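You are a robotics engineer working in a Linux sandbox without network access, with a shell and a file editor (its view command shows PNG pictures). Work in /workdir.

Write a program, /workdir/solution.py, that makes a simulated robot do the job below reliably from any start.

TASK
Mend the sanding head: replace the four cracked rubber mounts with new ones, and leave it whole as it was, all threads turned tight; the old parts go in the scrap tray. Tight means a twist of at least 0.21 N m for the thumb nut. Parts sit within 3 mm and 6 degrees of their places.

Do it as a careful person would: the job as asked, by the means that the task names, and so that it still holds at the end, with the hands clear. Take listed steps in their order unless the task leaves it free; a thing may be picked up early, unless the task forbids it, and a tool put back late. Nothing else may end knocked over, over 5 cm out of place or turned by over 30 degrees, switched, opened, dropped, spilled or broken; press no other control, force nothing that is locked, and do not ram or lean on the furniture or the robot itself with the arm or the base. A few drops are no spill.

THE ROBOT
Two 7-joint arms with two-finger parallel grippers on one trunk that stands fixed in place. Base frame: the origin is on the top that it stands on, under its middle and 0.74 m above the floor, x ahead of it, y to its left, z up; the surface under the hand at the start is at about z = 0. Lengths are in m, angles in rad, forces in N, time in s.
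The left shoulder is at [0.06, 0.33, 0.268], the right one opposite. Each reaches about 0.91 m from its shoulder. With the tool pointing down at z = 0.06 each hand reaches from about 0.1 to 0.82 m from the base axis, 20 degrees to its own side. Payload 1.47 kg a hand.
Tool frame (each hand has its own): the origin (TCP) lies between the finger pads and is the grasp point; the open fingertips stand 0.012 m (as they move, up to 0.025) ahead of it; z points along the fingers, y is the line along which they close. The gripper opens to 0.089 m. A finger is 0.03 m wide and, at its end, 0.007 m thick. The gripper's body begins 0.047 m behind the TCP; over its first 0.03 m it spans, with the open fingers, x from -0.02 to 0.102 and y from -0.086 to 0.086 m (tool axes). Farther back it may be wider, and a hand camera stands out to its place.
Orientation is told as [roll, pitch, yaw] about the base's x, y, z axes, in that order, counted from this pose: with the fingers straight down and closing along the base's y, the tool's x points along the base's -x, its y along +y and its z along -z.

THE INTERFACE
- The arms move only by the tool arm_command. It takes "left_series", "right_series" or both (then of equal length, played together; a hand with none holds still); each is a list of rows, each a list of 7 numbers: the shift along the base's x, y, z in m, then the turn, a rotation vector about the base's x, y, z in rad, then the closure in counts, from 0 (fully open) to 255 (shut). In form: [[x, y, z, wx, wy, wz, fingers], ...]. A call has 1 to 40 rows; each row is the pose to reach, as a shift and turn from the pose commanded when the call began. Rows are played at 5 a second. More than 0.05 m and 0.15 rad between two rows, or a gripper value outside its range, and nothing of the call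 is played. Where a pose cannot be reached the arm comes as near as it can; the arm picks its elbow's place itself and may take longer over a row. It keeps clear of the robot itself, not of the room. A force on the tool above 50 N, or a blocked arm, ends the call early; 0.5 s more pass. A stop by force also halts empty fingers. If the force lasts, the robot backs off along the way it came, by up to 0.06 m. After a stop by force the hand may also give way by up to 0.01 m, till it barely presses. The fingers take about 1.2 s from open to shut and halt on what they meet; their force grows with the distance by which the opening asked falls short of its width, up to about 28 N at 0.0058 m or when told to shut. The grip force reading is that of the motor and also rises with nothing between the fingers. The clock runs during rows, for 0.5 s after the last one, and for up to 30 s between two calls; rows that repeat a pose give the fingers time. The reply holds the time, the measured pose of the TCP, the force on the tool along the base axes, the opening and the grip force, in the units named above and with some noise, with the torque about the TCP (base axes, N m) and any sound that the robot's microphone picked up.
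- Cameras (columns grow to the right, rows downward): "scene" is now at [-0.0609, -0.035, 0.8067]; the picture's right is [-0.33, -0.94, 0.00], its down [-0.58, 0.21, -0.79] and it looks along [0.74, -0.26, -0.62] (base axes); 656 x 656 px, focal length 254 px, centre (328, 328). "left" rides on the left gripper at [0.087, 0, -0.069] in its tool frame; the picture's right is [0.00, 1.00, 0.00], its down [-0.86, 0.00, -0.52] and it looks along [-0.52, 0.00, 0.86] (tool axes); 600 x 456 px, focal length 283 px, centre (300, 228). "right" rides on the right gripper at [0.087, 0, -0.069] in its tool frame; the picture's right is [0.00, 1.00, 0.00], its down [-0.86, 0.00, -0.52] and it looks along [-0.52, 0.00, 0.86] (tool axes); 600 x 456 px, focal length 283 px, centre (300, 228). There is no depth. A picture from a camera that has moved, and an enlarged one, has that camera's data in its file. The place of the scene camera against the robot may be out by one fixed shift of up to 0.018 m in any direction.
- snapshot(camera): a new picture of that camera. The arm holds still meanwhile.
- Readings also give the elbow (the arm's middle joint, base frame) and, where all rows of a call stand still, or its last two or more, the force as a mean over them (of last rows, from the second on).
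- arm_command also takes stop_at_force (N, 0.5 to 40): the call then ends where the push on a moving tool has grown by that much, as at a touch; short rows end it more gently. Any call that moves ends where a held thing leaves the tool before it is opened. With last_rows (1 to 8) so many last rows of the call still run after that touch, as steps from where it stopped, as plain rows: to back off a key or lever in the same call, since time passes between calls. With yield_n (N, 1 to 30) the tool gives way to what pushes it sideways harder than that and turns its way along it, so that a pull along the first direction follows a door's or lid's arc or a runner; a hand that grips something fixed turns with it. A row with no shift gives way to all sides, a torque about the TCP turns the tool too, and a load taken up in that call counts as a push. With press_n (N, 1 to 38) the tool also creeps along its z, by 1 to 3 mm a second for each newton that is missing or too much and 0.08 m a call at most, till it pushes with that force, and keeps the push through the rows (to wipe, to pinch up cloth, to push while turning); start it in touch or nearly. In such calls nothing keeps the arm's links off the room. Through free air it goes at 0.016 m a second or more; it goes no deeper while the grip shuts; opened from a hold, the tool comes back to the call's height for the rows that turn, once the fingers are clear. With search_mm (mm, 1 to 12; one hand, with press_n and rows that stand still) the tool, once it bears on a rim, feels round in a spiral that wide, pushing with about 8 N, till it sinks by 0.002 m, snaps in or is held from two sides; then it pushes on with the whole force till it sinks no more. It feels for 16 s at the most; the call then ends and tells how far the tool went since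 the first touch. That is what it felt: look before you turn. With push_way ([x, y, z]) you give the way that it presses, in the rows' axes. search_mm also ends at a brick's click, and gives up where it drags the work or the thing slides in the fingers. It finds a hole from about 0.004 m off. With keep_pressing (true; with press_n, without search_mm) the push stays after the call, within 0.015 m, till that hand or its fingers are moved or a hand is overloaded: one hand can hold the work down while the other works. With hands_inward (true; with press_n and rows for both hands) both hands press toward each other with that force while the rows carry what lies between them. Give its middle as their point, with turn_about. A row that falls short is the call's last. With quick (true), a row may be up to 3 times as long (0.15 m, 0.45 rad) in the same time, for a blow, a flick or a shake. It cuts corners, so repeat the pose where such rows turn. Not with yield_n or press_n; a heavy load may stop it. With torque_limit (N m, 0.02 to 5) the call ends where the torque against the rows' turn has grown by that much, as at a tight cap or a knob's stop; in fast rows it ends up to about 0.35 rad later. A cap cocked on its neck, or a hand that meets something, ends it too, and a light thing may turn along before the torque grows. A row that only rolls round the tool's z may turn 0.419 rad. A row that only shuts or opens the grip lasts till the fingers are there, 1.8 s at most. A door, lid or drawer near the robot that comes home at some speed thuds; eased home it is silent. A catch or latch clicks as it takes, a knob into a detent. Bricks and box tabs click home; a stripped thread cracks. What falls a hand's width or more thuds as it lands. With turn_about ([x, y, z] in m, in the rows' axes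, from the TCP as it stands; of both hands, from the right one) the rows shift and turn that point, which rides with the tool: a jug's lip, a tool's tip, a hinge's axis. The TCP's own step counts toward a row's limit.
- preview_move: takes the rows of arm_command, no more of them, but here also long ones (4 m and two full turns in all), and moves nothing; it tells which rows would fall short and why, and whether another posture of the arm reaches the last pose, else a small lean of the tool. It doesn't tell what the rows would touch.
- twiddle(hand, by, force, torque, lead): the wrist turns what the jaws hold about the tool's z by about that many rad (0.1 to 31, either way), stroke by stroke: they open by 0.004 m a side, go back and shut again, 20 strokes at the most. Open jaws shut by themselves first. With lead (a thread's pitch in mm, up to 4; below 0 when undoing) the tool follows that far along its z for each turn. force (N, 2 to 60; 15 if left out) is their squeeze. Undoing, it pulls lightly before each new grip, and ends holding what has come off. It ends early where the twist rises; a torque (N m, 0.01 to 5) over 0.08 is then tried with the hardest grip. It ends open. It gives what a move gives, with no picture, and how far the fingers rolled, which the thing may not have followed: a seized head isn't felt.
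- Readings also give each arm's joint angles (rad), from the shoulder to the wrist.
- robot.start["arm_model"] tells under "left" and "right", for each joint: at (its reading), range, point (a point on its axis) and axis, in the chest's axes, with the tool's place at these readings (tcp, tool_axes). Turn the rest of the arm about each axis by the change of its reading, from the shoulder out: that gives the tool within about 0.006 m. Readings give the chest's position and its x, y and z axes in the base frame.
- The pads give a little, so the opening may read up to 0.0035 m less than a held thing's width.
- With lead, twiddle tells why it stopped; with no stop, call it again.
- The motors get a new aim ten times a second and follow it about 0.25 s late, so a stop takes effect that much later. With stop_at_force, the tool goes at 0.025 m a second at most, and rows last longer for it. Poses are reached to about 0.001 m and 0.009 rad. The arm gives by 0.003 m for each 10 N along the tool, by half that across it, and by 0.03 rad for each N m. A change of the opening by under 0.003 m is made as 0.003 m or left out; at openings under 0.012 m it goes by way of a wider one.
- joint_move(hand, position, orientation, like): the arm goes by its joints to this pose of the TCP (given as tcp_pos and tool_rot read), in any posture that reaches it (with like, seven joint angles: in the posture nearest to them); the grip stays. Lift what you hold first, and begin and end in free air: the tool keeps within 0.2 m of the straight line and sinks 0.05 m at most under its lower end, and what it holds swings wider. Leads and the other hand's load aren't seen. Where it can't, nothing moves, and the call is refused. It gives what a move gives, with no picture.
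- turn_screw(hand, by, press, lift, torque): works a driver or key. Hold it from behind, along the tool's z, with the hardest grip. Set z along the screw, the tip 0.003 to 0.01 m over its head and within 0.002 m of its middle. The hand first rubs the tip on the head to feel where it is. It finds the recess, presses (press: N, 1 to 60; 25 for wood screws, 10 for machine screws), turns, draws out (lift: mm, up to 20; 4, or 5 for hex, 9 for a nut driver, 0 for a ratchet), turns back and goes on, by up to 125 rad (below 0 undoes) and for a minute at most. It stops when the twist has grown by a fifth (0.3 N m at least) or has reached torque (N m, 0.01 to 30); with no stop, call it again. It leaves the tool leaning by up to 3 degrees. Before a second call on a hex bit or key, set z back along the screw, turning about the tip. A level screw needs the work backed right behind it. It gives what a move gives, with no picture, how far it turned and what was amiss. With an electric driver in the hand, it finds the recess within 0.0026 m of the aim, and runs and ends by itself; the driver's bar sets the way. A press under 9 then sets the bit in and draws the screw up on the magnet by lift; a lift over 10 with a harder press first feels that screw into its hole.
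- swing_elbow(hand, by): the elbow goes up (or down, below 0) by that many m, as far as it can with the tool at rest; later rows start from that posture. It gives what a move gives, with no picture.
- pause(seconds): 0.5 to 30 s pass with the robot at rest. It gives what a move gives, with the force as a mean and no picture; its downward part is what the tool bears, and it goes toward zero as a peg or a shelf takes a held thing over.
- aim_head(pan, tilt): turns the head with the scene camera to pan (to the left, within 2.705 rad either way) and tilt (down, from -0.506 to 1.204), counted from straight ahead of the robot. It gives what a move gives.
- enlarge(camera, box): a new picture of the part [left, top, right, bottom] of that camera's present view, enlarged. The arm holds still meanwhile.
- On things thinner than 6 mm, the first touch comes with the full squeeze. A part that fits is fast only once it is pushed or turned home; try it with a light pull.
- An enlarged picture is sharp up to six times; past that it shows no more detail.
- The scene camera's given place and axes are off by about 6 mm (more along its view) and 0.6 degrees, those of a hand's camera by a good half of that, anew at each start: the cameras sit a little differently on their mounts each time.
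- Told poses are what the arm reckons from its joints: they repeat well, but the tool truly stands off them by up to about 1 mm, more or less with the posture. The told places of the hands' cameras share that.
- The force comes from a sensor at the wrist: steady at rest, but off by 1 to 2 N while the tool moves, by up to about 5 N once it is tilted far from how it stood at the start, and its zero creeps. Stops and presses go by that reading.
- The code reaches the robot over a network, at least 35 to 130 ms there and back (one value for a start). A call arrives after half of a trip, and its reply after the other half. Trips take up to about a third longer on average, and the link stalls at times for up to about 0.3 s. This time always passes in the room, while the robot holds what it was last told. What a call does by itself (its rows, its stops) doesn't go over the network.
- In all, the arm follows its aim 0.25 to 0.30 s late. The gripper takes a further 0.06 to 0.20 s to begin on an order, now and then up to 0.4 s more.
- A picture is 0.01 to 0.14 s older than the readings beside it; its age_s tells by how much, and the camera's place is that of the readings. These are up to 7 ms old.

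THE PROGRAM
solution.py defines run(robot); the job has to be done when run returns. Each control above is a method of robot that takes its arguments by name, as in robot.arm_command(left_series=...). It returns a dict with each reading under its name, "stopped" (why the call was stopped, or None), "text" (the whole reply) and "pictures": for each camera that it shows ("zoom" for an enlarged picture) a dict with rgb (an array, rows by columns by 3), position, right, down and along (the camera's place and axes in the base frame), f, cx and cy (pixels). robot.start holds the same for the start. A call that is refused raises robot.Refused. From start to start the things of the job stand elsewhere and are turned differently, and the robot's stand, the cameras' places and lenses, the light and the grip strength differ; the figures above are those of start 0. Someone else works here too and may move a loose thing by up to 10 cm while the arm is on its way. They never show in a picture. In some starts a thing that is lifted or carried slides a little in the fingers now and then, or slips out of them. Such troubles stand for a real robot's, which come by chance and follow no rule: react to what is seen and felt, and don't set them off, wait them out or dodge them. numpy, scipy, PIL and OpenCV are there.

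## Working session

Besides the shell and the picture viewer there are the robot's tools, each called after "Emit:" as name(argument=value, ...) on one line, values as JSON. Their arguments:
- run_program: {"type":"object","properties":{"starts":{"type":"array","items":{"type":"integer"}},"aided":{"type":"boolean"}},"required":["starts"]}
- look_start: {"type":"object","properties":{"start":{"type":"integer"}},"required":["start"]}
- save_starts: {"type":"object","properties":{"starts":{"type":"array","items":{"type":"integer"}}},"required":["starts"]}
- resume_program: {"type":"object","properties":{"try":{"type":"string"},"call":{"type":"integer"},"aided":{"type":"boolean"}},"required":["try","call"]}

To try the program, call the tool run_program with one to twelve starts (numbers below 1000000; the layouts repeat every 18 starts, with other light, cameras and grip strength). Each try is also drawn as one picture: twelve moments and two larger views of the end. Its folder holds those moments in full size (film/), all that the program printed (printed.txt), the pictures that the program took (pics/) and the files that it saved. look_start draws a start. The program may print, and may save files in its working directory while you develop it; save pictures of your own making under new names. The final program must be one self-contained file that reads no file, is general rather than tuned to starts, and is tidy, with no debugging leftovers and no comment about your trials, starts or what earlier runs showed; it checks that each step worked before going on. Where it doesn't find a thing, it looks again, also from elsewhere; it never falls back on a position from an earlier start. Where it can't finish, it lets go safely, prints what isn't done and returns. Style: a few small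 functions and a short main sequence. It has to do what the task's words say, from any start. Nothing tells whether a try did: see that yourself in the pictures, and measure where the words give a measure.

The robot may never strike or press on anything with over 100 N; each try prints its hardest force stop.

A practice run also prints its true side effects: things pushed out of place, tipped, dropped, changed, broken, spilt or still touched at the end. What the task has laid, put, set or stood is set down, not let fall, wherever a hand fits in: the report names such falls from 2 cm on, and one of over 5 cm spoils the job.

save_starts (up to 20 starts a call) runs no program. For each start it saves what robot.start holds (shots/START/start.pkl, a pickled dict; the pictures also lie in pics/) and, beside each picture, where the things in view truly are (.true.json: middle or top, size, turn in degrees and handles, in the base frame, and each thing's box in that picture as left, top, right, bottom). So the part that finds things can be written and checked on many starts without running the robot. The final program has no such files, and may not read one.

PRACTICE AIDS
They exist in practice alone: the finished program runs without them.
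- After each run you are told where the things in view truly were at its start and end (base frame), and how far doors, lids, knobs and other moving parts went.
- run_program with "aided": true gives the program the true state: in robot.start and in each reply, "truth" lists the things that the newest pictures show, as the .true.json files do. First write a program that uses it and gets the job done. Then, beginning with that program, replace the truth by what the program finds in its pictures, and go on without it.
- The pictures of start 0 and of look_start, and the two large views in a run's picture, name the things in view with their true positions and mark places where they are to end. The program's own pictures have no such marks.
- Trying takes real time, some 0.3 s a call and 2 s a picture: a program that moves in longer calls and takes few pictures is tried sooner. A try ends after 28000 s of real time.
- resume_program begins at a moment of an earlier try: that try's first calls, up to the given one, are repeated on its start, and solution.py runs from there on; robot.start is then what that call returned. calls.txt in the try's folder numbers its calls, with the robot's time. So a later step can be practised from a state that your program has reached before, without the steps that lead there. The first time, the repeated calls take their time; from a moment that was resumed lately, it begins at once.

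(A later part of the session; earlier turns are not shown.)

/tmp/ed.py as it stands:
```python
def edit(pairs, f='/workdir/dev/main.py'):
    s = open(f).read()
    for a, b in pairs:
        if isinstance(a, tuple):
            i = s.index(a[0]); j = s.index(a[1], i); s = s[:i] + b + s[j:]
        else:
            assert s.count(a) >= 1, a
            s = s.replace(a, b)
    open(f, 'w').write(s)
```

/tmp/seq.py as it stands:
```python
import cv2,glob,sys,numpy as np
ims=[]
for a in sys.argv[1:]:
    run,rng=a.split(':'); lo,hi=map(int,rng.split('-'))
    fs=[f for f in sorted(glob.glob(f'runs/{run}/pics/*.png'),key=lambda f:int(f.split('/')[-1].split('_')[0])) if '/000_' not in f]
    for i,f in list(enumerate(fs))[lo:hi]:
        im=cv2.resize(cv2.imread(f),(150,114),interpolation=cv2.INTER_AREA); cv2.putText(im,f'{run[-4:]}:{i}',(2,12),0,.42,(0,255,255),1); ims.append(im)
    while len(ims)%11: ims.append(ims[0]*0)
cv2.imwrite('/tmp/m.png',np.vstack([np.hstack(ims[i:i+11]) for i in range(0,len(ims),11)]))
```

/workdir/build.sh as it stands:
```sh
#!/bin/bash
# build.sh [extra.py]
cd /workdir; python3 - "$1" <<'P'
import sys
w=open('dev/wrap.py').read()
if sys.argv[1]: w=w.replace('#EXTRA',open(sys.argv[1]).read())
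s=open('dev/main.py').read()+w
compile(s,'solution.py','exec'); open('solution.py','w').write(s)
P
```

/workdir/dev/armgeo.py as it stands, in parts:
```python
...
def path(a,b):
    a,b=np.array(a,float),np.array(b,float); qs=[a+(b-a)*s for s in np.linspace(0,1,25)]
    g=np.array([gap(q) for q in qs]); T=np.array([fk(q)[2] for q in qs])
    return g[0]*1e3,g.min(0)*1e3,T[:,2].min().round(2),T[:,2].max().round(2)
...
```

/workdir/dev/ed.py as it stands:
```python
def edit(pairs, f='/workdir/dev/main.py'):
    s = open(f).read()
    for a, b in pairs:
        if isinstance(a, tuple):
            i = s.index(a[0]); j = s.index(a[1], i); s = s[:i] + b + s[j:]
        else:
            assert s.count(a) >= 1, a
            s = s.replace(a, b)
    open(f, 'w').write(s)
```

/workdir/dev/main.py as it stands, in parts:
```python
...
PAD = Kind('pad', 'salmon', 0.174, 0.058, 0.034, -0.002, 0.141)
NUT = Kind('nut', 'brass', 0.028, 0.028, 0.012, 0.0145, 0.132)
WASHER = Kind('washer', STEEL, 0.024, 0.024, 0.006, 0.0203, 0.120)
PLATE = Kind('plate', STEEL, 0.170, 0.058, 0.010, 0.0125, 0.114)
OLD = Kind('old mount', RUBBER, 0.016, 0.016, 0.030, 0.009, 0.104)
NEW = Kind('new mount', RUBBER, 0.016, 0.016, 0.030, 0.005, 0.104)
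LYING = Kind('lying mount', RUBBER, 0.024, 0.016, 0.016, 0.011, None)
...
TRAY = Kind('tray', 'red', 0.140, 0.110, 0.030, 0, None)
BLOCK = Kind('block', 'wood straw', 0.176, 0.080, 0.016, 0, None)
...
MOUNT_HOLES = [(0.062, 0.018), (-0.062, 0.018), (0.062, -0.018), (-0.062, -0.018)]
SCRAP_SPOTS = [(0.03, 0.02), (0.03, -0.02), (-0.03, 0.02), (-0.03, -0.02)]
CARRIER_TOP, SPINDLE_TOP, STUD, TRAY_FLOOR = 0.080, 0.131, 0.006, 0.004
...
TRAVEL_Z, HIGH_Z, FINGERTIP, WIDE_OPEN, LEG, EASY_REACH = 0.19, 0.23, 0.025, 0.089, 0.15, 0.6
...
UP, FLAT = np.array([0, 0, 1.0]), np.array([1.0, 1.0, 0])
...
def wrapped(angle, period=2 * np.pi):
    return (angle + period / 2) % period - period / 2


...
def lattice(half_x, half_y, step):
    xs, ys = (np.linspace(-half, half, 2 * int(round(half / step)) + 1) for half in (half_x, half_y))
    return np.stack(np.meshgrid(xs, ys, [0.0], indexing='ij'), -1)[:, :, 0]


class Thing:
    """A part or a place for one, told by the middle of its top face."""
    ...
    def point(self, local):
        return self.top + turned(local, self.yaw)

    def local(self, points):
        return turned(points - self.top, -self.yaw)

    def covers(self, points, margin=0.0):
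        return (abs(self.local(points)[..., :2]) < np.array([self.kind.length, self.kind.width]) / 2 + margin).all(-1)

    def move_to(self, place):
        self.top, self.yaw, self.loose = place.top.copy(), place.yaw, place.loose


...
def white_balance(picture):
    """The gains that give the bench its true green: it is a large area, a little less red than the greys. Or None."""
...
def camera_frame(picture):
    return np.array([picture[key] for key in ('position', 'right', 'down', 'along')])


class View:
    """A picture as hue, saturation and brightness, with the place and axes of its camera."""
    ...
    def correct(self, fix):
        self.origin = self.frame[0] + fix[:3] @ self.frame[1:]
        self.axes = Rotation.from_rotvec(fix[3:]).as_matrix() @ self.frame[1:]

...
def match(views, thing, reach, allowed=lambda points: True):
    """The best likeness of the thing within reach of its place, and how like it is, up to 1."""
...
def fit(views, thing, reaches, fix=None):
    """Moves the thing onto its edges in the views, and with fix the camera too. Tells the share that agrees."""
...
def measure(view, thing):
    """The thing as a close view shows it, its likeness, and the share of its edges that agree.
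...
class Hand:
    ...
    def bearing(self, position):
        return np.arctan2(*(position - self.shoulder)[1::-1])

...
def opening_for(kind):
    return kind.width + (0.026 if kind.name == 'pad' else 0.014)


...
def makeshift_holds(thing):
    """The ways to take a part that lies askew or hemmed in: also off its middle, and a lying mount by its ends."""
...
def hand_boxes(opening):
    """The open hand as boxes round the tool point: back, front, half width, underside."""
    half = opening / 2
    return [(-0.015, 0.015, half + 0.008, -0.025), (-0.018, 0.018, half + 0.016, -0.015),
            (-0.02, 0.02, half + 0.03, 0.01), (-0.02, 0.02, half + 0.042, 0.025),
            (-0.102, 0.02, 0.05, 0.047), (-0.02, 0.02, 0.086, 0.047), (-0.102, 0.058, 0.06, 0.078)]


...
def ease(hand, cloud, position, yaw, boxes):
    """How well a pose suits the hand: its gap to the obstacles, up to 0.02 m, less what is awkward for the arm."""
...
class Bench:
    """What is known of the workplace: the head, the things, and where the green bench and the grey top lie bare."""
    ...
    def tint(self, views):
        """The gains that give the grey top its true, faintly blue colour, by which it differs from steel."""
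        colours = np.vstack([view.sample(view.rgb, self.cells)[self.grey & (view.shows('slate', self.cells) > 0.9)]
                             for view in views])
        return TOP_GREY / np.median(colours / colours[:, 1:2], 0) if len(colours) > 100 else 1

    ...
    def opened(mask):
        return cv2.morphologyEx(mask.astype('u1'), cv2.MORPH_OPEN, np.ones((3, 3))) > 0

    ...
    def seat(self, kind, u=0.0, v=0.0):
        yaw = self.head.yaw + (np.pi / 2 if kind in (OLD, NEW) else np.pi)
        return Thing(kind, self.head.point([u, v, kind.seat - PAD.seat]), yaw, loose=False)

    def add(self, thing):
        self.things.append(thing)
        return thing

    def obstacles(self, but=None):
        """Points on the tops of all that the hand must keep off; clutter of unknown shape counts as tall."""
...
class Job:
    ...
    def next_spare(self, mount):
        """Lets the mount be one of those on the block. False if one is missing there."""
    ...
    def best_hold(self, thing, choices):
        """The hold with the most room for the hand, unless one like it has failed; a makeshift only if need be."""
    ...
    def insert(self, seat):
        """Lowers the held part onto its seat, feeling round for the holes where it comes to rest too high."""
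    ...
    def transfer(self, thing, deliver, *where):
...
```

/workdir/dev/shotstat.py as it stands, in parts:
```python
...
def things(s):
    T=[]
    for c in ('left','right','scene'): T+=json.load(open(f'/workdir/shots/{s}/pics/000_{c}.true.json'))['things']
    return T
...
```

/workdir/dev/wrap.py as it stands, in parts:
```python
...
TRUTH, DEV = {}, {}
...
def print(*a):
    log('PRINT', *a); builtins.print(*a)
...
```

View /workdir/runs/061_start4026/film.png

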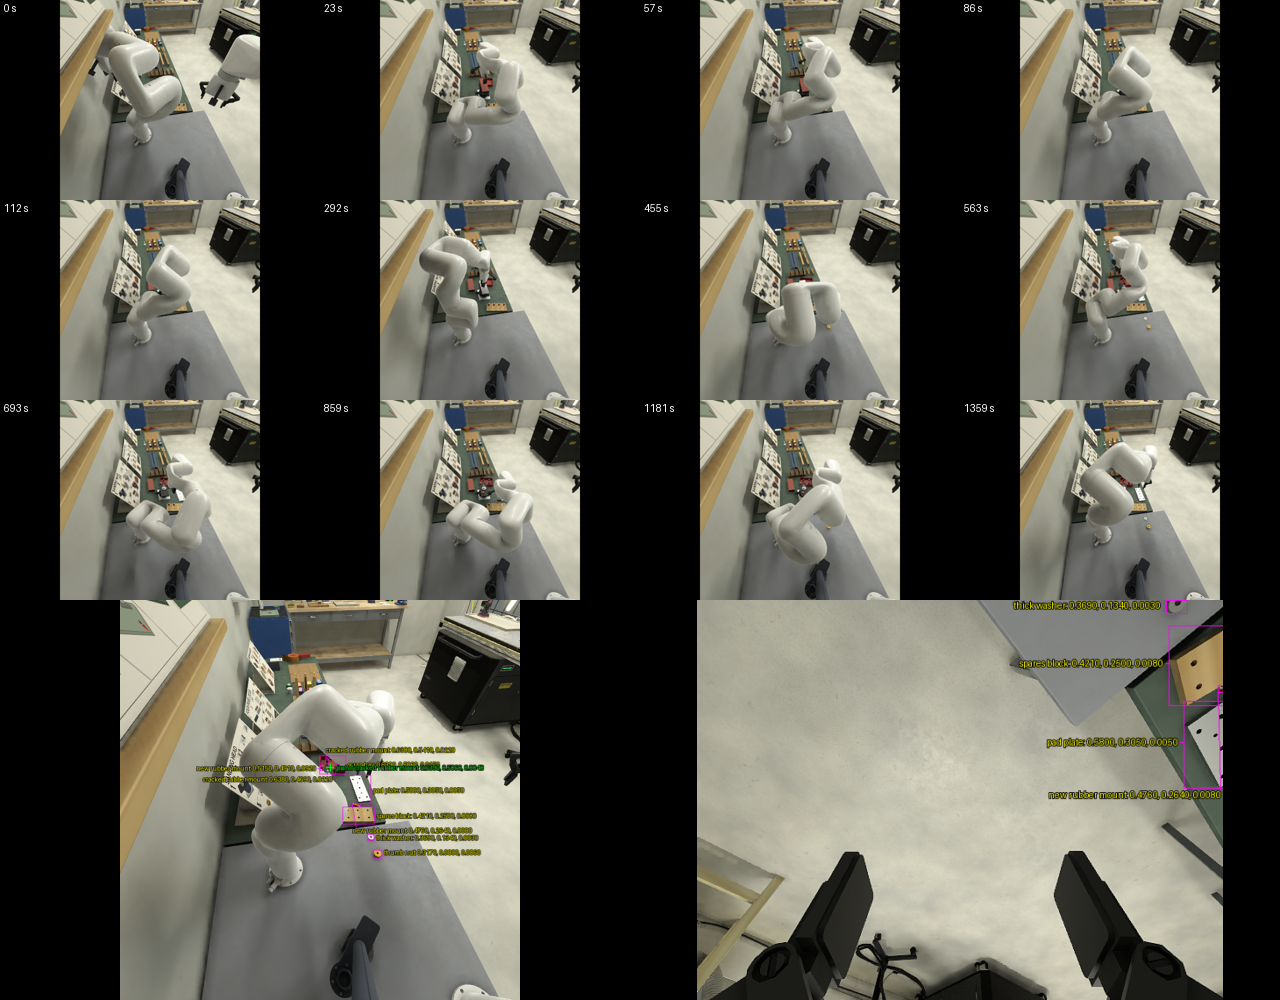

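Emit:
save_starts(starts=[4026])

```text
shots/4026: start.pkl, pics/000_scene.true.json, pics/000_right.true.json, pics/000_left.true.json
```

```bash
cd /workdir; cat > /tmp/off26.py <<'E'
import sys, glob, json, pickle, types, zlib, base64; sys.path.insert(0,'/workdir/dev')
from main import *
np.set_printoptions(precision=4, suppress=True, linewidth=200)
d='/workdir/runs/061_start4026/pics/'
def load(f):
    p=json.load(open(f[:-4]+'.json')); p['rgb']=cv2.imread(f)[...,::-1].copy(); return p
fs=[f for f in sorted(glob.glob(d+'*.png'),key=lambda f:int(f.split('/')[-1].split('_')[0])) if '/000_' not in f]
start=pickle.load(open('/workdir/shots/4026/start.pkl','rb'))
robot=types.SimpleNamespace(start=start)
job=Job(robot); hand=job.hand
P=[load(f) for f in fs[:8]]
hand.gains=white_balance(P[0])
views=[View(p,hand.gains,camera_frame(p),hand.fix) for p in P]
head,score=match(views[:1],job.guess,0.25); b=hand.bearing(job.guess.top); head.yaw=b+wrapped(head.yaw-b,np.pi)
print(fit(views[1:5],head,(0.012,0.005,0.002),hand.fix), head.top, head.yaw, hand.fix)
for v in views[5:]: v.correct(hand.fix)
bench=job.bench=Bench(head,views,job.idle.position); hand.gains*=bench.tint(views)
job.tray,job.block=(bench.add(match(views,Thing(kind,head.top*FLAT+0.016*UP),0.4)[0]) for kind in (TRAY,BLOCK))
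job.tray.top[2]=TRAY.height
bench.clutter=bench.opened(bench.clutter&~job.tray.covers(bench.cells,0.03)&~job.block.covers(bench.cells,0.03))
def V(i):
    p=load(fs[i]); return View(p,hand.gains,camera_frame(p),hand.fix)
job.block.move_to(measure(V(30),job.block)[0]); job.tray.move_to(measure(V(22),job.tray)[0])
print('block',job.block.top,np.degrees(job.block.yaw),'tray',job.tray.top)
vs=[V(i) for i in range(35,40)]
parts={}
for kind,xy in ((PLATE,(.58,.305)),(WASHER,(.369,.134)),(NUT,(.317,.088)),(PAD,(.6,.6))):
    t,s=match(vs,Thing(kind,[*xy,kind.height]),0.02 if kind is not PAD else 0.3); print(kind.name,t.top,np.degrees(t.yaw),s); parts[kind]=bench.add(t)
ly,s,sh=measure(V(44),Thing(LYING,[.476,.264,.016],0)); print('lying',ly.top,np.degrees(ly.yaw),s,sh,'in block frame',job.block.local(ly.top),np.degrees(ly.yaw-job.block.yaw))
sp,s=match([V(30)],Thing(NEW,job.block.top+(NEW.height-STUD)*UP,job.block.yaw),0.1,job.block.covers); bench.add(sp); print(sp.top,s)
for h in MOUNT_HOLES[:2]: bench.add(bench.seat(NEW,*h))
thing=bench.add(Thing(NEW,ly.top,ly.yaw))
cloud=bench.obstacles(but=thing)
for _ in range(5):
    h=job.best_hold(thing,makeshift_holds(ly)); job.failed_holds.append(h)
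    print('hold yaw rel %.0f opening %.3f shift %.3f ease %.4f'%(np.degrees(wrapped(h.yaw-ly.yaw)),h.opening,h.shift,ease(hand,cloud,h.point,h.yaw,hand_boxes(h.opening))),h.point)
for h in makeshift_holds(ly): print('   yaw rel %.0f opening %.3f shift %.3f ease %.4f'%(np.degrees(wrapped(h.yaw-ly.yaw)),h.opening,h.shift,ease(hand,cloud,h.point,h.yaw,hand_boxes(h.opening))))
T=lambda t:(t.kind.name,t.top.tolist(),float(t.yaw),t.loose)
state=dict(head=T(head),fix=hand.fix,gains=hand.gains,camera=hand.camera,f=hand.lens['f'],shape=hand.lens['rgb'].shape,
  bench={k:getattr(bench,k) for k in('idle_hand','green','grey','inland','ground','clutter')},things=[T(t) for t in bench.things[:-1]])
state['bench']['inland']=state['bench']['inland'].astype('f2')
def plain(x):
    if isinstance(x,dict): return {k:plain(v) for k,v in x.items()}
    return x.tolist() if isinstance(x,np.ndarray) else x
open('/tmp/state26.txt','w').write(base64.b64encode(zlib.compress(json.dumps(plain(state)).encode())).decode())
E
python3 /tmp/off26.py; wc -c /tmp/state26.txt
```

```text
0.890625 [0.4849 0.4343 0.141 ] 0.7882480657591159 [-0.0023 -0.002  -0.0045  0.0092  0.0012  0.0034]
block [0.4226 0.2501 0.016 ] -54.021297017296156 tray [0.6388 0.5046 0.03  ]
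plate [0.5759 0.3091 0.01  ] 45.0 0.51631266
washer [0.369  0.1375 0.006 ] 0.0 0.46474913
nut [0.317  0.0781 0.012 ] 0.0 0.63407683
pad [0.5049 0.6124 0.034 ] 40.0 0.5531393
lying [0.475  0.2635 0.016 ] -81.2118602098079 0.867293 0.6979166666666666 in block frame [0.0199 0.0503 0.    ] -27.190563192511743
[0.3985 0.3074 0.04  ] 0.7531852
hold yaw rel 0 opening 0.030 shift 0.000 ease -0.0241 [0.475  0.2635 0.027 ]
hold yaw rel -90 opening 0.052 shift 0.000 ease -0.0229 [0.475  0.2635 0.027 ]
hold yaw rel -180 opening 0.030 shift 0.014 ease -0.0160 [0.4729 0.2773 0.027 ]
hold yaw rel 0 opening 0.030 shift 0.014 ease -0.0271 [0.4771 0.2497 0.027 ]
hold yaw rel -90 opening 0.052 shift -0.008 ease -0.0160 [0.4829 0.2647 0.027 ]
   yaw rel 0 opening 0.030 shift 0.000 ease -0.0241
   yaw rel -180 opening 0.030 shift 0.000 ease -0.0241
   yaw rel 0 opening 0.030 shift 0.007 ease -0.0274
   yaw rel -180 opening 0.030 shift 0.007 ease -0.0168
   yaw rel 0 opening 0.030 shift -0.007 ease -0.0240
   yaw rel -180 opening 0.030 shift -0.007 ease -0.0274
   yaw rel 0 opening 0.030 shift 0.014 ease -0.0271
   yaw rel -180 opening 0.030 shift 0.014 ease -0.0160
   yaw rel 0 opening 0.030 shift -0.014 ease -0.0240
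   yaw rel -180 opening 0.030 shift -0.014 ease -0.0271
   yaw rel 90 opening 0.052 shift 0.000 ease -1.0229
   yaw rel -90 opening 0.052 shift 0.000 ease -0.0229
   yaw rel 90 opening 0.052 shift 0.004 ease -1.0220
   yaw rel -90 opening 0.052 shift 0.004 ease -0.0293
   yaw rel 90 opening 0.052 shift -0.004 ease -1.0293
   yaw rel -90 opening 0.052 shift -0.004 ease -0.0220
   yaw rel 90 opening 0.052 shift 0.008 ease -1.0160
   yaw rel -90 opening 0.052 shift 0.008 ease -0.0286
   yaw rel 90 opening 0.052 shift -0.008 ease -1.0286
   yaw rel -90 opening 0.052 shift -0.008 ease -0.0160
16056 /tmp/state26.txt
```

```bash
cd /workdir; cp dev/main.py dev/main_v16.py; python3 - <<'E'
import sys; sys.path.insert(0,'dev')
from ed import edit
edit([(("def makeshift_holds(thing):","    return [hold for opening, shift, turn, drawback in ways"),
'''def makeshift_holds(thing):
    """The ways to take a part that lies askew or hemmed in: also off its middle, and a lying mount from any side."""
    kind, wide = thing.kind, min(thing.kind.length + 0.028, WIDE_OPEN)
    most = 0.009 if thing.round else 0.006 + kind.length / 3
    ways = [(wide, most, 0, 0), (opening_for(kind), most, 0, 0.014)]
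    if kind is LYING:
        ways = [(opening_for(kind), most, 0, 0)] + [(wide, 0.012, turn, 0.012 + 0.002 * np.sin(2 * turn) ** 2)
                                                    for turn in np.radians(np.arange(10, 180, 10))]
''')])
E
python3 /tmp/off26.py | grep "^hold"
cat > dev/x_res26.py <<E
import json, zlib, base64
_S = json.loads(zlib.decompress(base64.b64decode('$(cat /tmp/state26.txt)')))
_K = {k.name: k for k in (PAD, NUT, WASHER, PLATE, OLD, NEW, TRAY, BLOCK)}
def _T(t): return Thing(_K[t[0]], t[1], t[2], t[3])
def _init(s, robot):
    DEV['job'] = s
    lens = dict(f=_S['f'], rgb=np.zeros(_S['shape']), position=[0., 0, 0], right=[1., 0, 0], down=[0., 1, 0], along=[0., 0, 1])
    robot.start = dict(robot.start, pictures=dict(left=lens, right=lens))
    s.hand, s.idle = Hand(robot, 'left'), Hand(robot, 'right')
    s.hand.camera, s.hand.gains = np.array(_S['camera']), np.array(_S['gains']); s.hand.fix[:] = _S['fix']
    s.spare_mounts, s.failed_holds = [], []
    b = s.bench = Bench.__new__(Bench); b.head = _T(_S['head']); b.cells = b.head.point(lattice(0.55, 0.4, b.STEP)) * FLAT
    for k, v in _S['bench'].items(): setattr(b, k, np.array(v))
    b.things = [_T(t) for t in _S['things']]
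    s.tray, s.block = b.things[:2]; s.parts = {t.kind: t for t in b.things[2:6]}; s.spare_mounts = [b.things[6]]
    for hole in SCRAP_SPOTS: b.add(Thing(OLD, s.tray.point([*hole, TRAY_FLOOR + OLD.height - TRAY.height])))
Job.__init__ = _init
def _nothing(s): pass
Job.survey = Job.take_apart = Job.scrap_old_mounts = _nothing
MOUNT_ALL = list(MOUNT_HOLES)
def _fit(s):
    for hole in MOUNT_HOLES[2:]:
        mount = s.bench.add(Thing(NEW, s.block.top))
        mount.lost = not s.next_spare(mount)
        s.transfer(mount, s.insert, s.bench.seat(NEW, *hole))
Job.fit_new_mounts = _fit
E
./build.sh dev/x_res26.py
```

```text
hold yaw rel 0 opening 0.030 shift 0.000 ease -0.0241 [0.475  0.2635 0.027 ]
hold yaw rel -60 opening 0.052 shift -0.006 ease -0.0070 [0.4797 0.2672 0.027 ]
hold yaw rel -100 opening 0.052 shift -0.012 ease -0.0160 [0.487  0.2632 0.027 ]
hold yaw rel -180 opening 0.030 shift 0.014 ease -0.0160 [0.4729 0.2773 0.027 ]
hold yaw rel -140 opening 0.052 shift 0.000 ease -0.0298 [0.475  0.2635 0.027 ]
```

Emit:
resume_program(try="061_start4026", call=361, aided=true)

```text
start 4026: the program ran to its end; ended at 1815 s after 489 calls; force stops 0; side effects: none; picture: runs/063_start4026/film.png
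truly, at the start (base frame, m): new rubber mount middle [0.477, 0.208, 0.028], turned 36.0 degrees; new rubber mount middle [0.45, 0.244, 0.028], turned 36.0 degrees; new rubber mount middle [0.424, 0.28, 0.028], turned 36.0 degrees; new rubber mount middle [0.397, 0.317, 0.028], turned 36.0 degrees; pad plate middle [0.484, 0.435, 0.109], turned 45.0 degrees; sanding pad middle [0.484, 0.435, 0.124], turned 45.0 degrees; cracked rubber mount middle [0.453, 0.378, 0.092], turned 45.0 degrees; cracked rubber mount middle [0.428, 0.404, 0.092], turned 45.0 degrees; cracked rubber mount middle [0.515, 0.492, 0.092], turned 45.0 degrees; scrap tray top [0.639, 0.505, 0.004], turned 32.0 degrees; leaflet middle [0.295, 0.709, 0.133], turned 42.0 degrees; spares block middle [0.421, 0.25, 0.008], turned 36.0 degrees; leaflet middle [-0.006, 0.459, 0.811], turned 45.0 degrees
truly, at the end (base frame, m): new rubber mount middle [0.541, 0.466, 0.092], turned -166.0 degrees; new rubber mount middle [0.453, 0.379, 0.092], turned 120.0 degrees; pad plate middle [0.485, 0.435, 0.109], turned -135.0 degrees; sanding pad middle [0.485, 0.435, 0.124], turned 45.0 degrees; cracked rubber mount middle [0.671, 0.49, 0.022], turned 113.0 degrees; cracked rubber mount middle [0.638, 0.541, 0.022], turned 30.0 degrees; cracked rubber mount middle [0.638, 0.469, 0.022], turned 120.0 degrees; cracked rubber mount middle [0.605, 0.52, 0.022], turned 120.0 degrees; scrap tray top [0.639, 0.506, 0.004], turned 32.0 degrees; scrap tray middle [0.639, 0.506, 0.015], turned 32.0 degrees; walnut panel middle [0.753, 0.626, 0.047], turned 45.0 degrees; walnut panel middle [0.718, 0.661, 0.047], turned 45.0 degrees; cross bar middle [0.805, 0.588, 0.015], turned 45.0 degrees; cross bar middle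 [0.841, 0.552, 0.015], turned 45.0 degrees; walnut panel middle [0.682, 0.697, 0.047], turned 45.0 degrees; panel rack middle [0.7, 0.679, 0.012], turned 45.0 degrees
```

```bash
cd /workdir; grep -v "^  [0-9]\|^      T" runs/063_start4026/log.txt | cut -c1-170; awk '/^GRAB/{f=16} f>0{print; f--}' runs/063_start4026/log.txt | cut -c1-210 | head -70; python3 /tmp/seq.py 063_start4026:0-200
```

```text
spot block score 0.91 share 0.95 err [2.2 0.9] yaw 0.0 tilt 0 moved 1.0
spares 2
pick new mount
NOSPOT new mount score 0.07 share 0.21 err [-6.  -8.5] yaw 0.0 tilt 90 moved 0.0
RAISE Lost the new mount is not where it was left in pick
spot block score 0.93 share 0.92 err [1.9 0.8] yaw 0.1 tilt 0 moved 0.3
spares 2
NOSPOT new mount score 0.03 share 0.23 err [-6.3 -8.6] yaw 0.0 tilt 90 moved 0.0
SEARCH mount
NOSPOT mount score 0.61 share 0.31 err [0.8 5.8] yaw 0.0 tilt 90 moved 15.7
spot mount score 0.63 share 0.31 err [-1.4  4.6] yaw 0.0 tilt 90 moved 8.0
FOUND mount [0.4736 0.2686 0.03  ] err [-1.4  4.6] yaw 0.0 tilt 90
NOSPOT new mount score 0.10 share 0.35 err [-1.4  4.6] yaw 0.0 tilt 90 moved 0.0
spot lying mount score 0.87 share 0.71 err [-1.5  0.5] yaw -0.3 tilt 90 moved 4.0
GRAB new mount [0.4735 0.2645 0.0145]
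HOLD new mount opening 0.052 shift -0.006 drawback 0.018 yaw 220
RAISE Lost the new mount is not in the fingers in grab
spot block score 0.87 share 0.59 err [-2.1 -0.3] yaw -0.3 tilt 0 moved 7.2
spares 1
SEARCH mount
NOSPOT mount score 0.62 share 0.33 err [-3.1 -4.7] yaw 0.0 tilt 90 moved 1.9
spot mount score 0.62 share 0.40 err [-3.4 -3.9] yaw 0.0 tilt 90 moved 3.6
FOUND mount [0.4726 0.2621 0.03  ] err [-3.4 -3.9] yaw 0.0 tilt 90
NOSPOT new mount score 0.11 share 0.35 err [-2.4 -3.9] yaw 0.0 tilt 90 moved 0.0
spot lying mount score 0.86 share 0.71 err [-0.7  1.7] yaw -0.1 tilt 90 moved 5.8
GRAB new mount [0.4743 0.2677 0.0149]
HOLD new mount opening 0.052 shift 0.000 drawback 0.013 yaw 180
RAISE Lost the new mount is not in the fingers in grab
spot block score 0.90 share 0.86 err [2.1 0.8] yaw -0.5 tilt 0 moved 4.3
spares 2
NOSPOT new mount score 0.05 share 0.19 err [-11.4  -9.4] yaw -0.0 tilt 90 moved 0.0
SEARCH mount
NOSPOT mount score 0.62 share 0.31 err [ 0.4 -3.1] yaw -0.0 tilt 90 moved 8.1
spot mount score 0.61 share 0.38 err [-2.3 -3.9] yaw -0.0 tilt 90 moved 3.1
FOUND mount [0.4727 0.2621 0.03  ] err [-2.3 -3.9] yaw -0.0 tilt 90
NOSPOT new mount score 0.10 share 0.15 err [-2.3 -3.9] yaw -0.0 tilt 90 moved 0.0
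spot lying mount score 0.88 share 0.71 err [-0.8  1.6] yaw 0.4 tilt 90 moved 5.7
GRAB new mount [0.4742 0.2676 0.0146]
HOLD new mount opening 0.030 shift 0.014 drawback 0.008 yaw 70
grabbed 0.0156
park new mount [ 0.035 -0.085] 90 r 0.51
LAY new mount [0.5698 0.3992 0.03  ]
release new mount dz -8.9
NOSPOT new mount score 0.12 share 0.21 err [-1.2  1.2] yaw -0.0 tilt 90 moved 0.0
spot lying mount score 0.88 share 0.71 err [-1.7  0.2] yaw -0.1 tilt 90 moved 1.1
GRAB new mount [0.5693 0.3982 0.016 ]
HOLD new mount opening 0.030 shift 0.000 drawback 0.000 yaw 138
grabbed 0.0152
TIP new mount [0.5693 0.3982 0.016 ]
park lying mount [-0.115 -0.205] 31 r 0.50
LAY lying mount [0.5491 0.2082 0.016 ]
release lying mount dz 7.7
spot lying mount score 0.86 share 0.71 err [-1.5  1.5] yaw -0.2 tilt 90 moved 0.9
tipped
pick new mount
spot new mount score 0.88 share 1.00 err [1.7 0.9] yaw -0.0 tilt 0 moved 2.7
insert new mount
release new mount dz -0.4
home new mount dz -0.7
spot block score 0.94 share 0.92 err [1.8 0.5] yaw 0.4 tilt 0 moved 0.4
spares 1
pick new mount
spot new mount score 0.88 share 1.00 err [1.1 1.8] yaw 0.0 tilt 0 moved 10.0
insert new mount
release new mount dz -0.4
home new mount dz -0.4
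pick plate
spot plate score 0.86 share 0.98 err [-0.2  1.9] yaw 0.2 tilt 0 moved 5.0
grip plate score 0.85 share 0.41 err [1.4 1. ] yaw 0.7 tilt 0 off 0.7
insert plate
release plate dz -0.2
home plate dz -0.7
pick washer
spot washer score 0.69 share 0.94 err [1.4 1.8] yaw -0.0 tilt 0 moved 2.2
insert washer
release washer dz 0.1
home washer dz -0.6
pick nut
spot nut score 0.85 share 1.00 err [0.3 1.5] yaw 0.0 tilt 0 moved 3.4
insert nut
release nut dz 1.1
home nut dz -0.8
pick pad
spot pad score 0.88 share 1.00 err [-0.2 -2.3] yaw 0.2 tilt 0 moved 1.7
grip pad score 0.81 share 0.05 err [-6.6  1.6] yaw 0.0 tilt 0 off 6.1
insert pad
release pad dz 1.4
home pad dz -0.5
spot pad score 0.90 share 0.75 err [ 0.3 -0.8] yaw 0.2 tilt 0 moved 0.4
END calls 489 real 675
GRAB new mount [0.4735 0.2645 0.0145]
HOLD new mount opening 0.052 shift -0.006 drawback 0.018 yaw 220
  70 arm_com t=885.1 p=[0.4789 0.2685 0.2301] r=[ 0.002 -0.005 -2.447] F=[-0.1  0.2 -0.2] w=0.0 q=[-1.3  -0.6   1.23  2.16  0.6   1.27  0.36]  
  71 arm_com t=887.0 p=[0.4788 0.2684 0.23  ] r=[ 0.002 -0.004 -2.447] F=[-0.1  0.2 -0.4] w=0.0517 q=[-1.3  -0.6   1.23  2.16  0.6   1.26  0.36]  
  72 arm_com t=892.1 p=[0.4786 0.2683 0.1655] r=[ 0.002 -0.004 -2.447] F=[ 0.2 -0.2 -0.5] w=0.0517 q=[-1.37 -0.58  1.4   2.27  0.66  1.09  0.33] {'stop_at_force': 6} 
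  73 arm_com t=897.2 p=[0.4783 0.2687 0.1001] r=[ 0.002 -0.004 -2.447] F=[-0.3  0.2 -0.2] w=0.0517 q=[-1.54 -0.58  1.64  2.34  0.76  0.92  0.28] {'stop_at_force': 6} 
  74 arm_com t=902.3 p=[0.478  0.2683 0.0344] r=[ 0.002  0.004 -2.449] F=[-0.2  0.1 -0.6] w=0.0517 q=[-1.75 -0.64  1.92  2.36  0.93  0.77  0.18] {'stop_at_force': 6} 
  75 arm_com t=903.7 p=[0.4789 0.2683 0.0319] r=[ 0.005  0.005 -2.447] F=[-0.8  0.8  1.4] w=0.0517 q=[-1.76 -0.64  1.93  2.36  0.94  0.77  0.18] {'stop_at_force': 6} ["stopped in row 3 (left hand): the force on
  76 arm_com t=904.9 p=[0.4791 0.2682 0.0315] r=[ 0.004  0.002 -2.448] F=[-0.3  0.6 -0.6] w=0.0517 q=[-1.76 -0.64  1.94  2.35  0.94  0.77  0.18] {'stop_at_force': 6} ["stopped in row 2 (left hand): the force on
      T new rubbe [0.397, 0.316, 0.028] y36.0 t0; pad plate [0.581, 0.305, 0.005] y45.0 t0; spares bl [0.42, 0.25, 0.008] y36.0 t0
  77 arm_com t=905.8 p=[0.4777 0.2686 0.0324] r=[-0.007 -0.002 -2.449] F=[-0.5 -0.2 -0.4] w=0.0517 q=[-1.76 -0.65  1.93  2.35  0.92  0.78  0.19]  
  78 arm_com t=907.5 p=[0.4797 0.2685 0.0353] r=[-0.003 -0.003 -2.449] F=[-0.1 -0.1  5.9] w=0.0258 q=[-1.76 -0.64  1.92  2.35  0.92  0.79  0.19]  
      T new rubbe [0.476, 0.265, 0.008] y176.0 t90; pad plate [0.581, 0.305, 0.005] y44.0 t0
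  79 arm_com t=908.7 p=[0.4782 0.2684 0.0468] r=[-0.005 -0.003 -2.449] F=[ 0.1  0.4 -0.4] w=0.0 q=[-1.72 -0.63  1.87  2.35  0.88  0.81  0.21] {'stop_at_force': 15} ['stopped in row 3 (left hand): the held thing
      T new rubbe [0.476, 0.266, 0.008] y160.0 t90; new rubbe [0.395, 0.316, 0.028] y35.0 t0; spares bl [0.418, 0.249, 0.008] y36.0 t0
RAISE Lost the new mount is not in the fingers in grab
GRAB new mount [0.4743 0.2677 0.0149]
HOLD new mount opening 0.052 shift 0.000 drawback 0.013 yaw 180
  139 arm_com t=993.9 p=[0.4747 0.2677 0.2299] r=[-0.003  0.003  3.14 ] F=[-0.4  0.2 -0.4] w=0.0 q=[-1.19 -0.51  1.17  2.19  0.5   1.21 -0.26]  
  140 arm_com t=995.5 p=[0.4747 0.2678 0.23  ] r=[-0.002  0.002 -3.142] F=[-0.2  0.  -0.6] w=0.0517 q=[-1.19 -0.51  1.17  2.19  0.5   1.21 -0.26]  
  141 arm_com t=1000.6 p=[0.4741 0.2676 0.1642] r=[-0.004  0.002 -3.142] F=[ 0.1  0.6 -0.5] w=0.0517 q=[-1.29 -0.46  1.35  2.31  0.53  1.01 -0.26] {'stop_at_force': 6} 
  142 arm_com t=1005.8 p=[0.4744 0.268  0.0996] r=[-0.004  0.002  3.141] F=[-0.2  0.1 -0.1] w=0.0517 q=[-1.53 -0.42  1.66  2.38  0.59  0.82 -0.28] {'stop_at_force': 6} 
  143 arm_com t=1011.0 p=[0.4745 0.268  0.0386] r=[0.    0.002 3.141] F=[-0.3  0.4  0.5] w=0.0517 q=[-1.8  -0.5   1.99  2.39  0.77  0.69 -0.4 ] {'stop_at_force': 6} ["stopped in row 22 (left hand): the force on
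  144 arm_com t=1012.2 p=[0.4744 0.2684 0.0385] r=[0.002 0.    3.141] F=[-0.1  0.2 -0.5] w=0.0517 q=[-1.8  -0.5   1.99  2.39  0.77  0.69 -0.4 ] {'stop_at_force': 6} ["stopped in row 3 (left hand): the force on 
  145 arm_com t=1013.1 p=[0.4742 0.2681 0.0396] r=[0.002 0.    3.141] F=[-0.4  0.2 -0.5] w=0.0517 q=[-1.8  -0.5   1.98  2.39  0.76  0.69 -0.4 ]  
  146 arm_com t=1014.8 p=[0.474  0.268  0.0396] r=[0.003 0.    3.14 ] F=[-0.1 -0.3 -0.3] w=0.0 q=[-1.8  -0.5   1.98  2.39  0.76  0.69 -0.4 ]  
      T new rubbe [0.475, 0.267, 0.008] y160.0 t91
RAISE Lost the new mount is not in the fingers in grab
  147 arm_com t=1016.3 p=[0.4742 0.2683 0.0403] r=[0.003 0.    3.14 ] F=[0.3 1.3 1.5] w=0.03 q=[-1.8  -0.5   1.98  2.39  0.76  0.69 -0.4 ]  
  148 arm_com t=1018.0 p=[0.4735 0.2673 0.1902] r=[0.002 0.004 3.14 ] F=[-0.4  0.3 -0.4] w=0.03 q=[-1.22 -0.47  1.25  2.27  0.51  1.08 -0.26]  
  149 swing_e t=1019.2 p=[0.474  0.268  0.1903] r=[0.002 0.    3.14 ] F=[-0.1  0.   0.1] w=0.03 q=[-1.34 -0.67  1.31  2.24  0.7   1.2  -0.4 ] {'by': -0.03} 
  150 arm_com t=1021.7 p=[0.4646 0.272  0.1895] r=[-0.002  0.002  1.878] F=[-0.1 -0.1 -0.5] w=0.03 q=[-1.1  -0.42  1.16  2.31  0.44  1.05 -1.48]  
GRAB new mount [0.4742 0.2676 0.0146]
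HOLD new mount opening 0.030 shift 0.014 drawback 0.008 yaw 70
  211 swing_e t=1107.7 p=[0.4045 0.2903 0.1898] r=[-0.003 -0.005  2.801] F=[ 0.   0.3 -0.5] w=0.0 q=[-1.01 -0.72  1.    2.48  0.63  1.19 -0.76] {'by': -0.03} 
  212 arm_com t=1110.8 p=[0.4794 0.2807 0.2301] r=[0.004 0.002 1.227] F=[ 0.  -0.1 -0.9] w=0.0 q=[-0.9  -0.27  0.94  2.19  0.24  1.13 -1.99]  
  213 arm_com t=1112.0 p=[0.4788 0.2814 0.2301] r=[0.004 0.002 1.229] F=[-0.1  0.2 -0.6] w=0.03 q=[-0.9  -0.27  0.94  2.2   0.24  1.13 -2.  ]  
  214 arm_com t=1117.2 p=[0.479  0.281  0.1654] r=[0.005 0.002 1.229] F=[-0.1  0.  -0.2] w=0.03 q=[-0.9  -0.14  1.    2.31  0.15  0.92 -1.92] {'stop_at_force': 6} 
  215 arm_com t=1122.2 p=[0.479  0.2809 0.0999] r=[0.005 0.004 1.229] F=[-0.3 -0.3 -0.3] w=0.03 q=[-0.89  0.09  1.01  2.39 -0.12  0.71 -1.71] {'stop_at_force': 6} 
  216 arm_com t=1127.3 p=[0.4786 0.2814 0.0346] r=[0.004 0.002 1.229] F=[-0.5  0.  -0.2] w=0.03 q=[-0.76  0.33  0.84  2.4  -0.46  0.57 -1.46] {'stop_at_force': 6} 
  217 arm_com t=1128.7 p=[0.4791 0.2802 0.027 ] r=[-0.009  0.     1.229] F=[-1.6  0.   2.6] w=0.0296 q=[-0.74  0.35  0.82  2.41 -0.5   0.53 -1.43] {'stop_at_force': 6} 
  218 arm_com t=1130.2 p=[0.4786 0.2807 0.026 ] r=[-0.002  0.003  1.227] F=[ 0.5 -0.2 -0.4] w=0.0156 q=[-0.74  0.35  0.82  2.41 -0.5   0.54 -1.44]  
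      T new rubbe [0.474, 0.266, 0.008] y165.0 t90; spares bl [0.418, 0.249, 0.008] y35.0 t0
  219 arm_com t=1135.3 p=[0.479  0.2804 0.1354] r=[-0.002  0.003  1.227] F=[-0.4  0.1 -0.6] w=0.0156 q=[-0.93 -0.06  1.04  2.36  0.07  0.81 -1.85] {'stop_at_force': 15} 
      T new rubbe [0.474, 0.266, 0.117] y164.0 t90; new rubbe [0.395, 0.315, 0.028] y35.0 t0
  220 arm_com t=1139.8 p=[0.479  0.281  0.2299] r=[0.    0.003 1.227] F=[-0.5 -0.1 -0.8] w=0.0156 q=[-0.9  -0.27  0.94  2.2   0.25  1.12 -2.  ] {'stop_at_force': 15} 
      T new rubbe [0.474, 0.266, 0.212] y164.0 t90
grabbed 0.0156
GRAB new mount [0.5693 0.3982 0.016 ]
HOLD new mount opening 0.030 shift 0.000 drawback 0.000 yaw 138
  239 arm_com t=1178.5 p=[0.5695 0.3983 0.2299] r=[ 0.002 -0.003  2.407] F=[ 0.1 -0.1  0. ] w=0.03 q=[-2.08 -0.66  1.64  1.81  0.68  1.34 -1.34]  
  240 arm_com t=1179.6 p=[0.5695 0.3981 0.2298] r=[ 0.001 -0.004  2.41 ] F=[ 0.1 -0.3 -0.2] w=0.03 q=[-2.08 -0.66  1.64  1.81  0.68  1.34 -1.34]  
  241 arm_com t=1184.7 p=[0.5693 0.3984 0.1641] r=[ 0.001 -0.004  2.409] F=[-0.2  0.1 -0.6] w=0.03 q=[-2.12 -0.71  1.75  1.92  0.76  1.2  -1.39] {'stop_at_force': 6} 
  242 arm_com t=1189.8 p=[0.5691 0.3984 0.0991] r=[ 0.001 -0.004  2.41 ] F=[ 0.   0.3 -0.8] w=0.03 q=[-2.19 -0.78  1.88  1.97  0.86  1.08 -1.44] {'stop_at_force': 6} 
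  243 arm_com t=1195.0 p=[0.5694 0.3987 0.035 ] r=[ 0.001 -0.004  2.41 ] F=[-0.3 -0.3 -0.8] w=0.03 q=[-2.27 -0.87  2.02  1.99  0.98  0.97 -1.5 ] {'stop_at_force': 6} 
  244 arm_com t=1196.5 p=[0.5695 0.398  0.0259] r=[-0.002  0.005  2.409] F=[-0.5 -0.3 -0.2] w=0.03 q=[-2.28 -0.88  2.04  2.    1.01  0.95 -1.52] {'stop_at_force': 6} 
  245 arm_com t=1198.0 p=[0.5694 0.3981 0.0261] r=[-0.002  0.005  2.409] F=[-0.2 -0.1 -0.2] w=0.0152 q=[-2.28 -0.88  2.04  2.    1.01  0.95 -1.52]  
      T new rubbe [0.57, 0.397, 0.008] y-132.0 t90
  246 arm_com t=1203.1 p=[0.5692 0.3989 0.1359] r=[-0.002  0.005  2.409] F=[-0.4 -0.3 -0.9] w=0.0152 q=[-2.14 -0.75  1.79  1.95  0.82  1.14 -1.42] {'stop_at_force': 15} 
      T new rubbe [0.57, 0.398, 0.118] y-132.0 t90
  247 arm_com t=1207.7 p=[0.569  0.3985 0.2305] r=[-0.002  0.005  2.409] F=[-0.2 -0.5 -0.9] w=0.0152 q=[-2.07 -0.65  1.64  1.82  0.67  1.33 -1.34] {'stop_at_force': 15} 
      T new rubbe [0.57, 0.398, 0.212] y-132.0 t90
grabbed 0.0152
TIP new mount [0.5693 0.3982 0.016 ]
```

View /tmp/m.png

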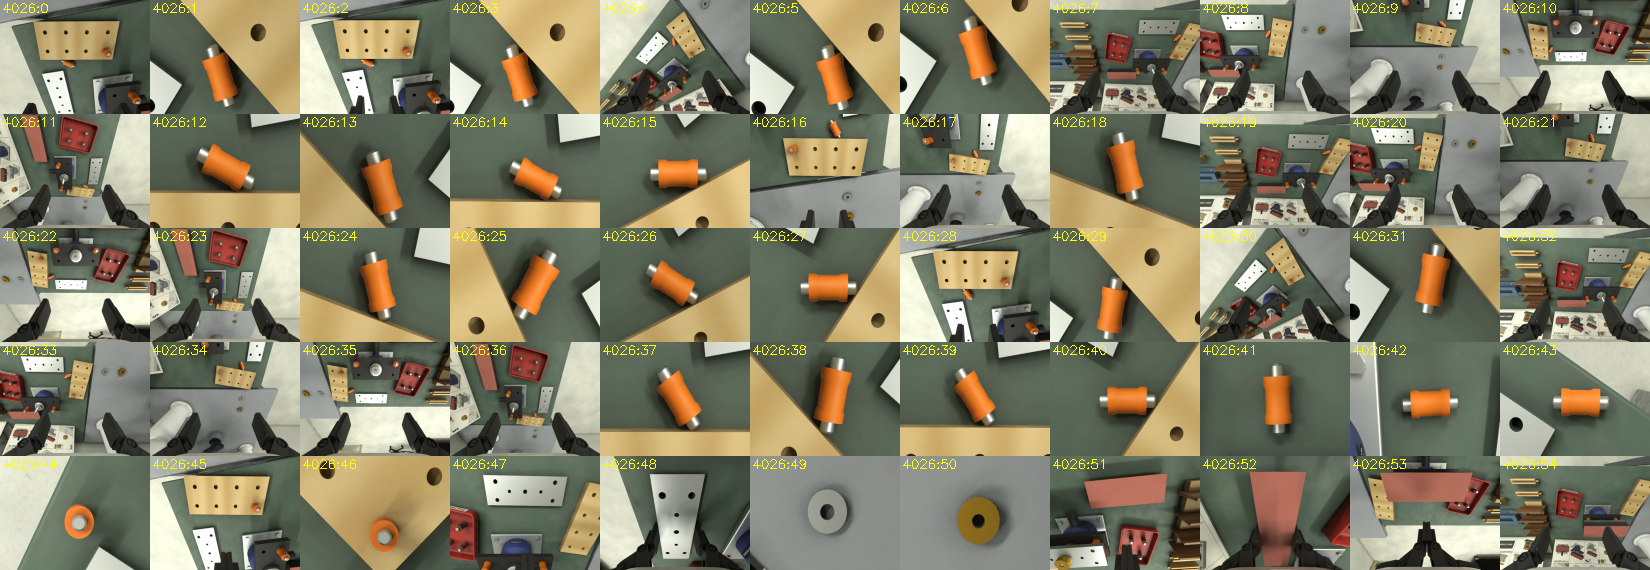

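```bash
cd /workdir; python3 - <<'E'
import sys; sys.path.insert(0,'dev')
from ed import edit
edit([('''        ways = [(opening_for(kind), most, 0, 0)] + [(wide, 0.012, turn, 0.012 + 0.002 * np.sin(2 * turn) ** 2)
                                                    for turn in np.radians(np.arange(10, 180, 10))]
''','''        ways = [(opening_for(kind), most, 0, 0)]
        ways += [(wide, 0.012, turn, 0.012 + 0.003 * abs(np.sin(2 * turn)))  # a slantwise hold is the least sure
                 for turn in np.radians(np.arange(10, 180, 10))]
'''),
('''    def transfer(self, thing, deliver, *where):
        for _ in range(6):''','''    def transfer(self, thing, deliver, *where):
        for _ in range(9):''')])
E
cp dev/main.py solution.py; diff dev/final_061.py solution.py; python3 /tmp/off26.py | grep "^hold"; awk 'length>120' solution.py | wc -l; python3 -m pyflakes solution.py 2>/dev/null; ls runs | grep -c "_start81"
```

```text
439c439
<     """The ways to take a part that lies askew or hemmed in: also off its middle, and a lying mount by its ends."""
---
>     """The ways to take a part that lies askew or hemmed in: also off its middle, and a lying mount from any side."""
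442,443c442,446
<     ways = [(opening_for(kind), most, 0, 0), (wide, 0.008, np.pi / 2, 0.012)] if kind is LYING else \
<         [(wide, most, 0, 0), (opening_for(kind), most, 0, 0.014)]
---
>     ways = [(wide, most, 0, 0), (opening_for(kind), most, 0, 0.014)]
>     if kind is LYING:
>         ways = [(opening_for(kind), most, 0, 0)]
>         ways += [(wide, 0.012, turn, 0.012 + 0.003 * abs(np.sin(2 * turn)))  # a slantwise hold is the least sure
>                  for turn in np.radians(np.arange(10, 180, 10))]
991c994
<         for _ in range(6):
---
>         for _ in range(9):
hold yaw rel 0 opening 0.030 shift 0.000 ease -0.0241 [0.475  0.2635 0.027 ]
hold yaw rel -60 opening 0.052 shift -0.006 ease -0.0070 [0.4797 0.2672 0.027 ]
hold yaw rel -100 opening 0.052 shift -0.012 ease -0.0160 [0.487  0.2632 0.027 ]
hold yaw rel -180 opening 0.030 shift 0.014 ease -0.0160 [0.4729 0.2773 0.027 ]
hold yaw rel -140 opening 0.052 shift 0.000 ease -0.0298 [0.475  0.2635 0.027 ]
0
0
```

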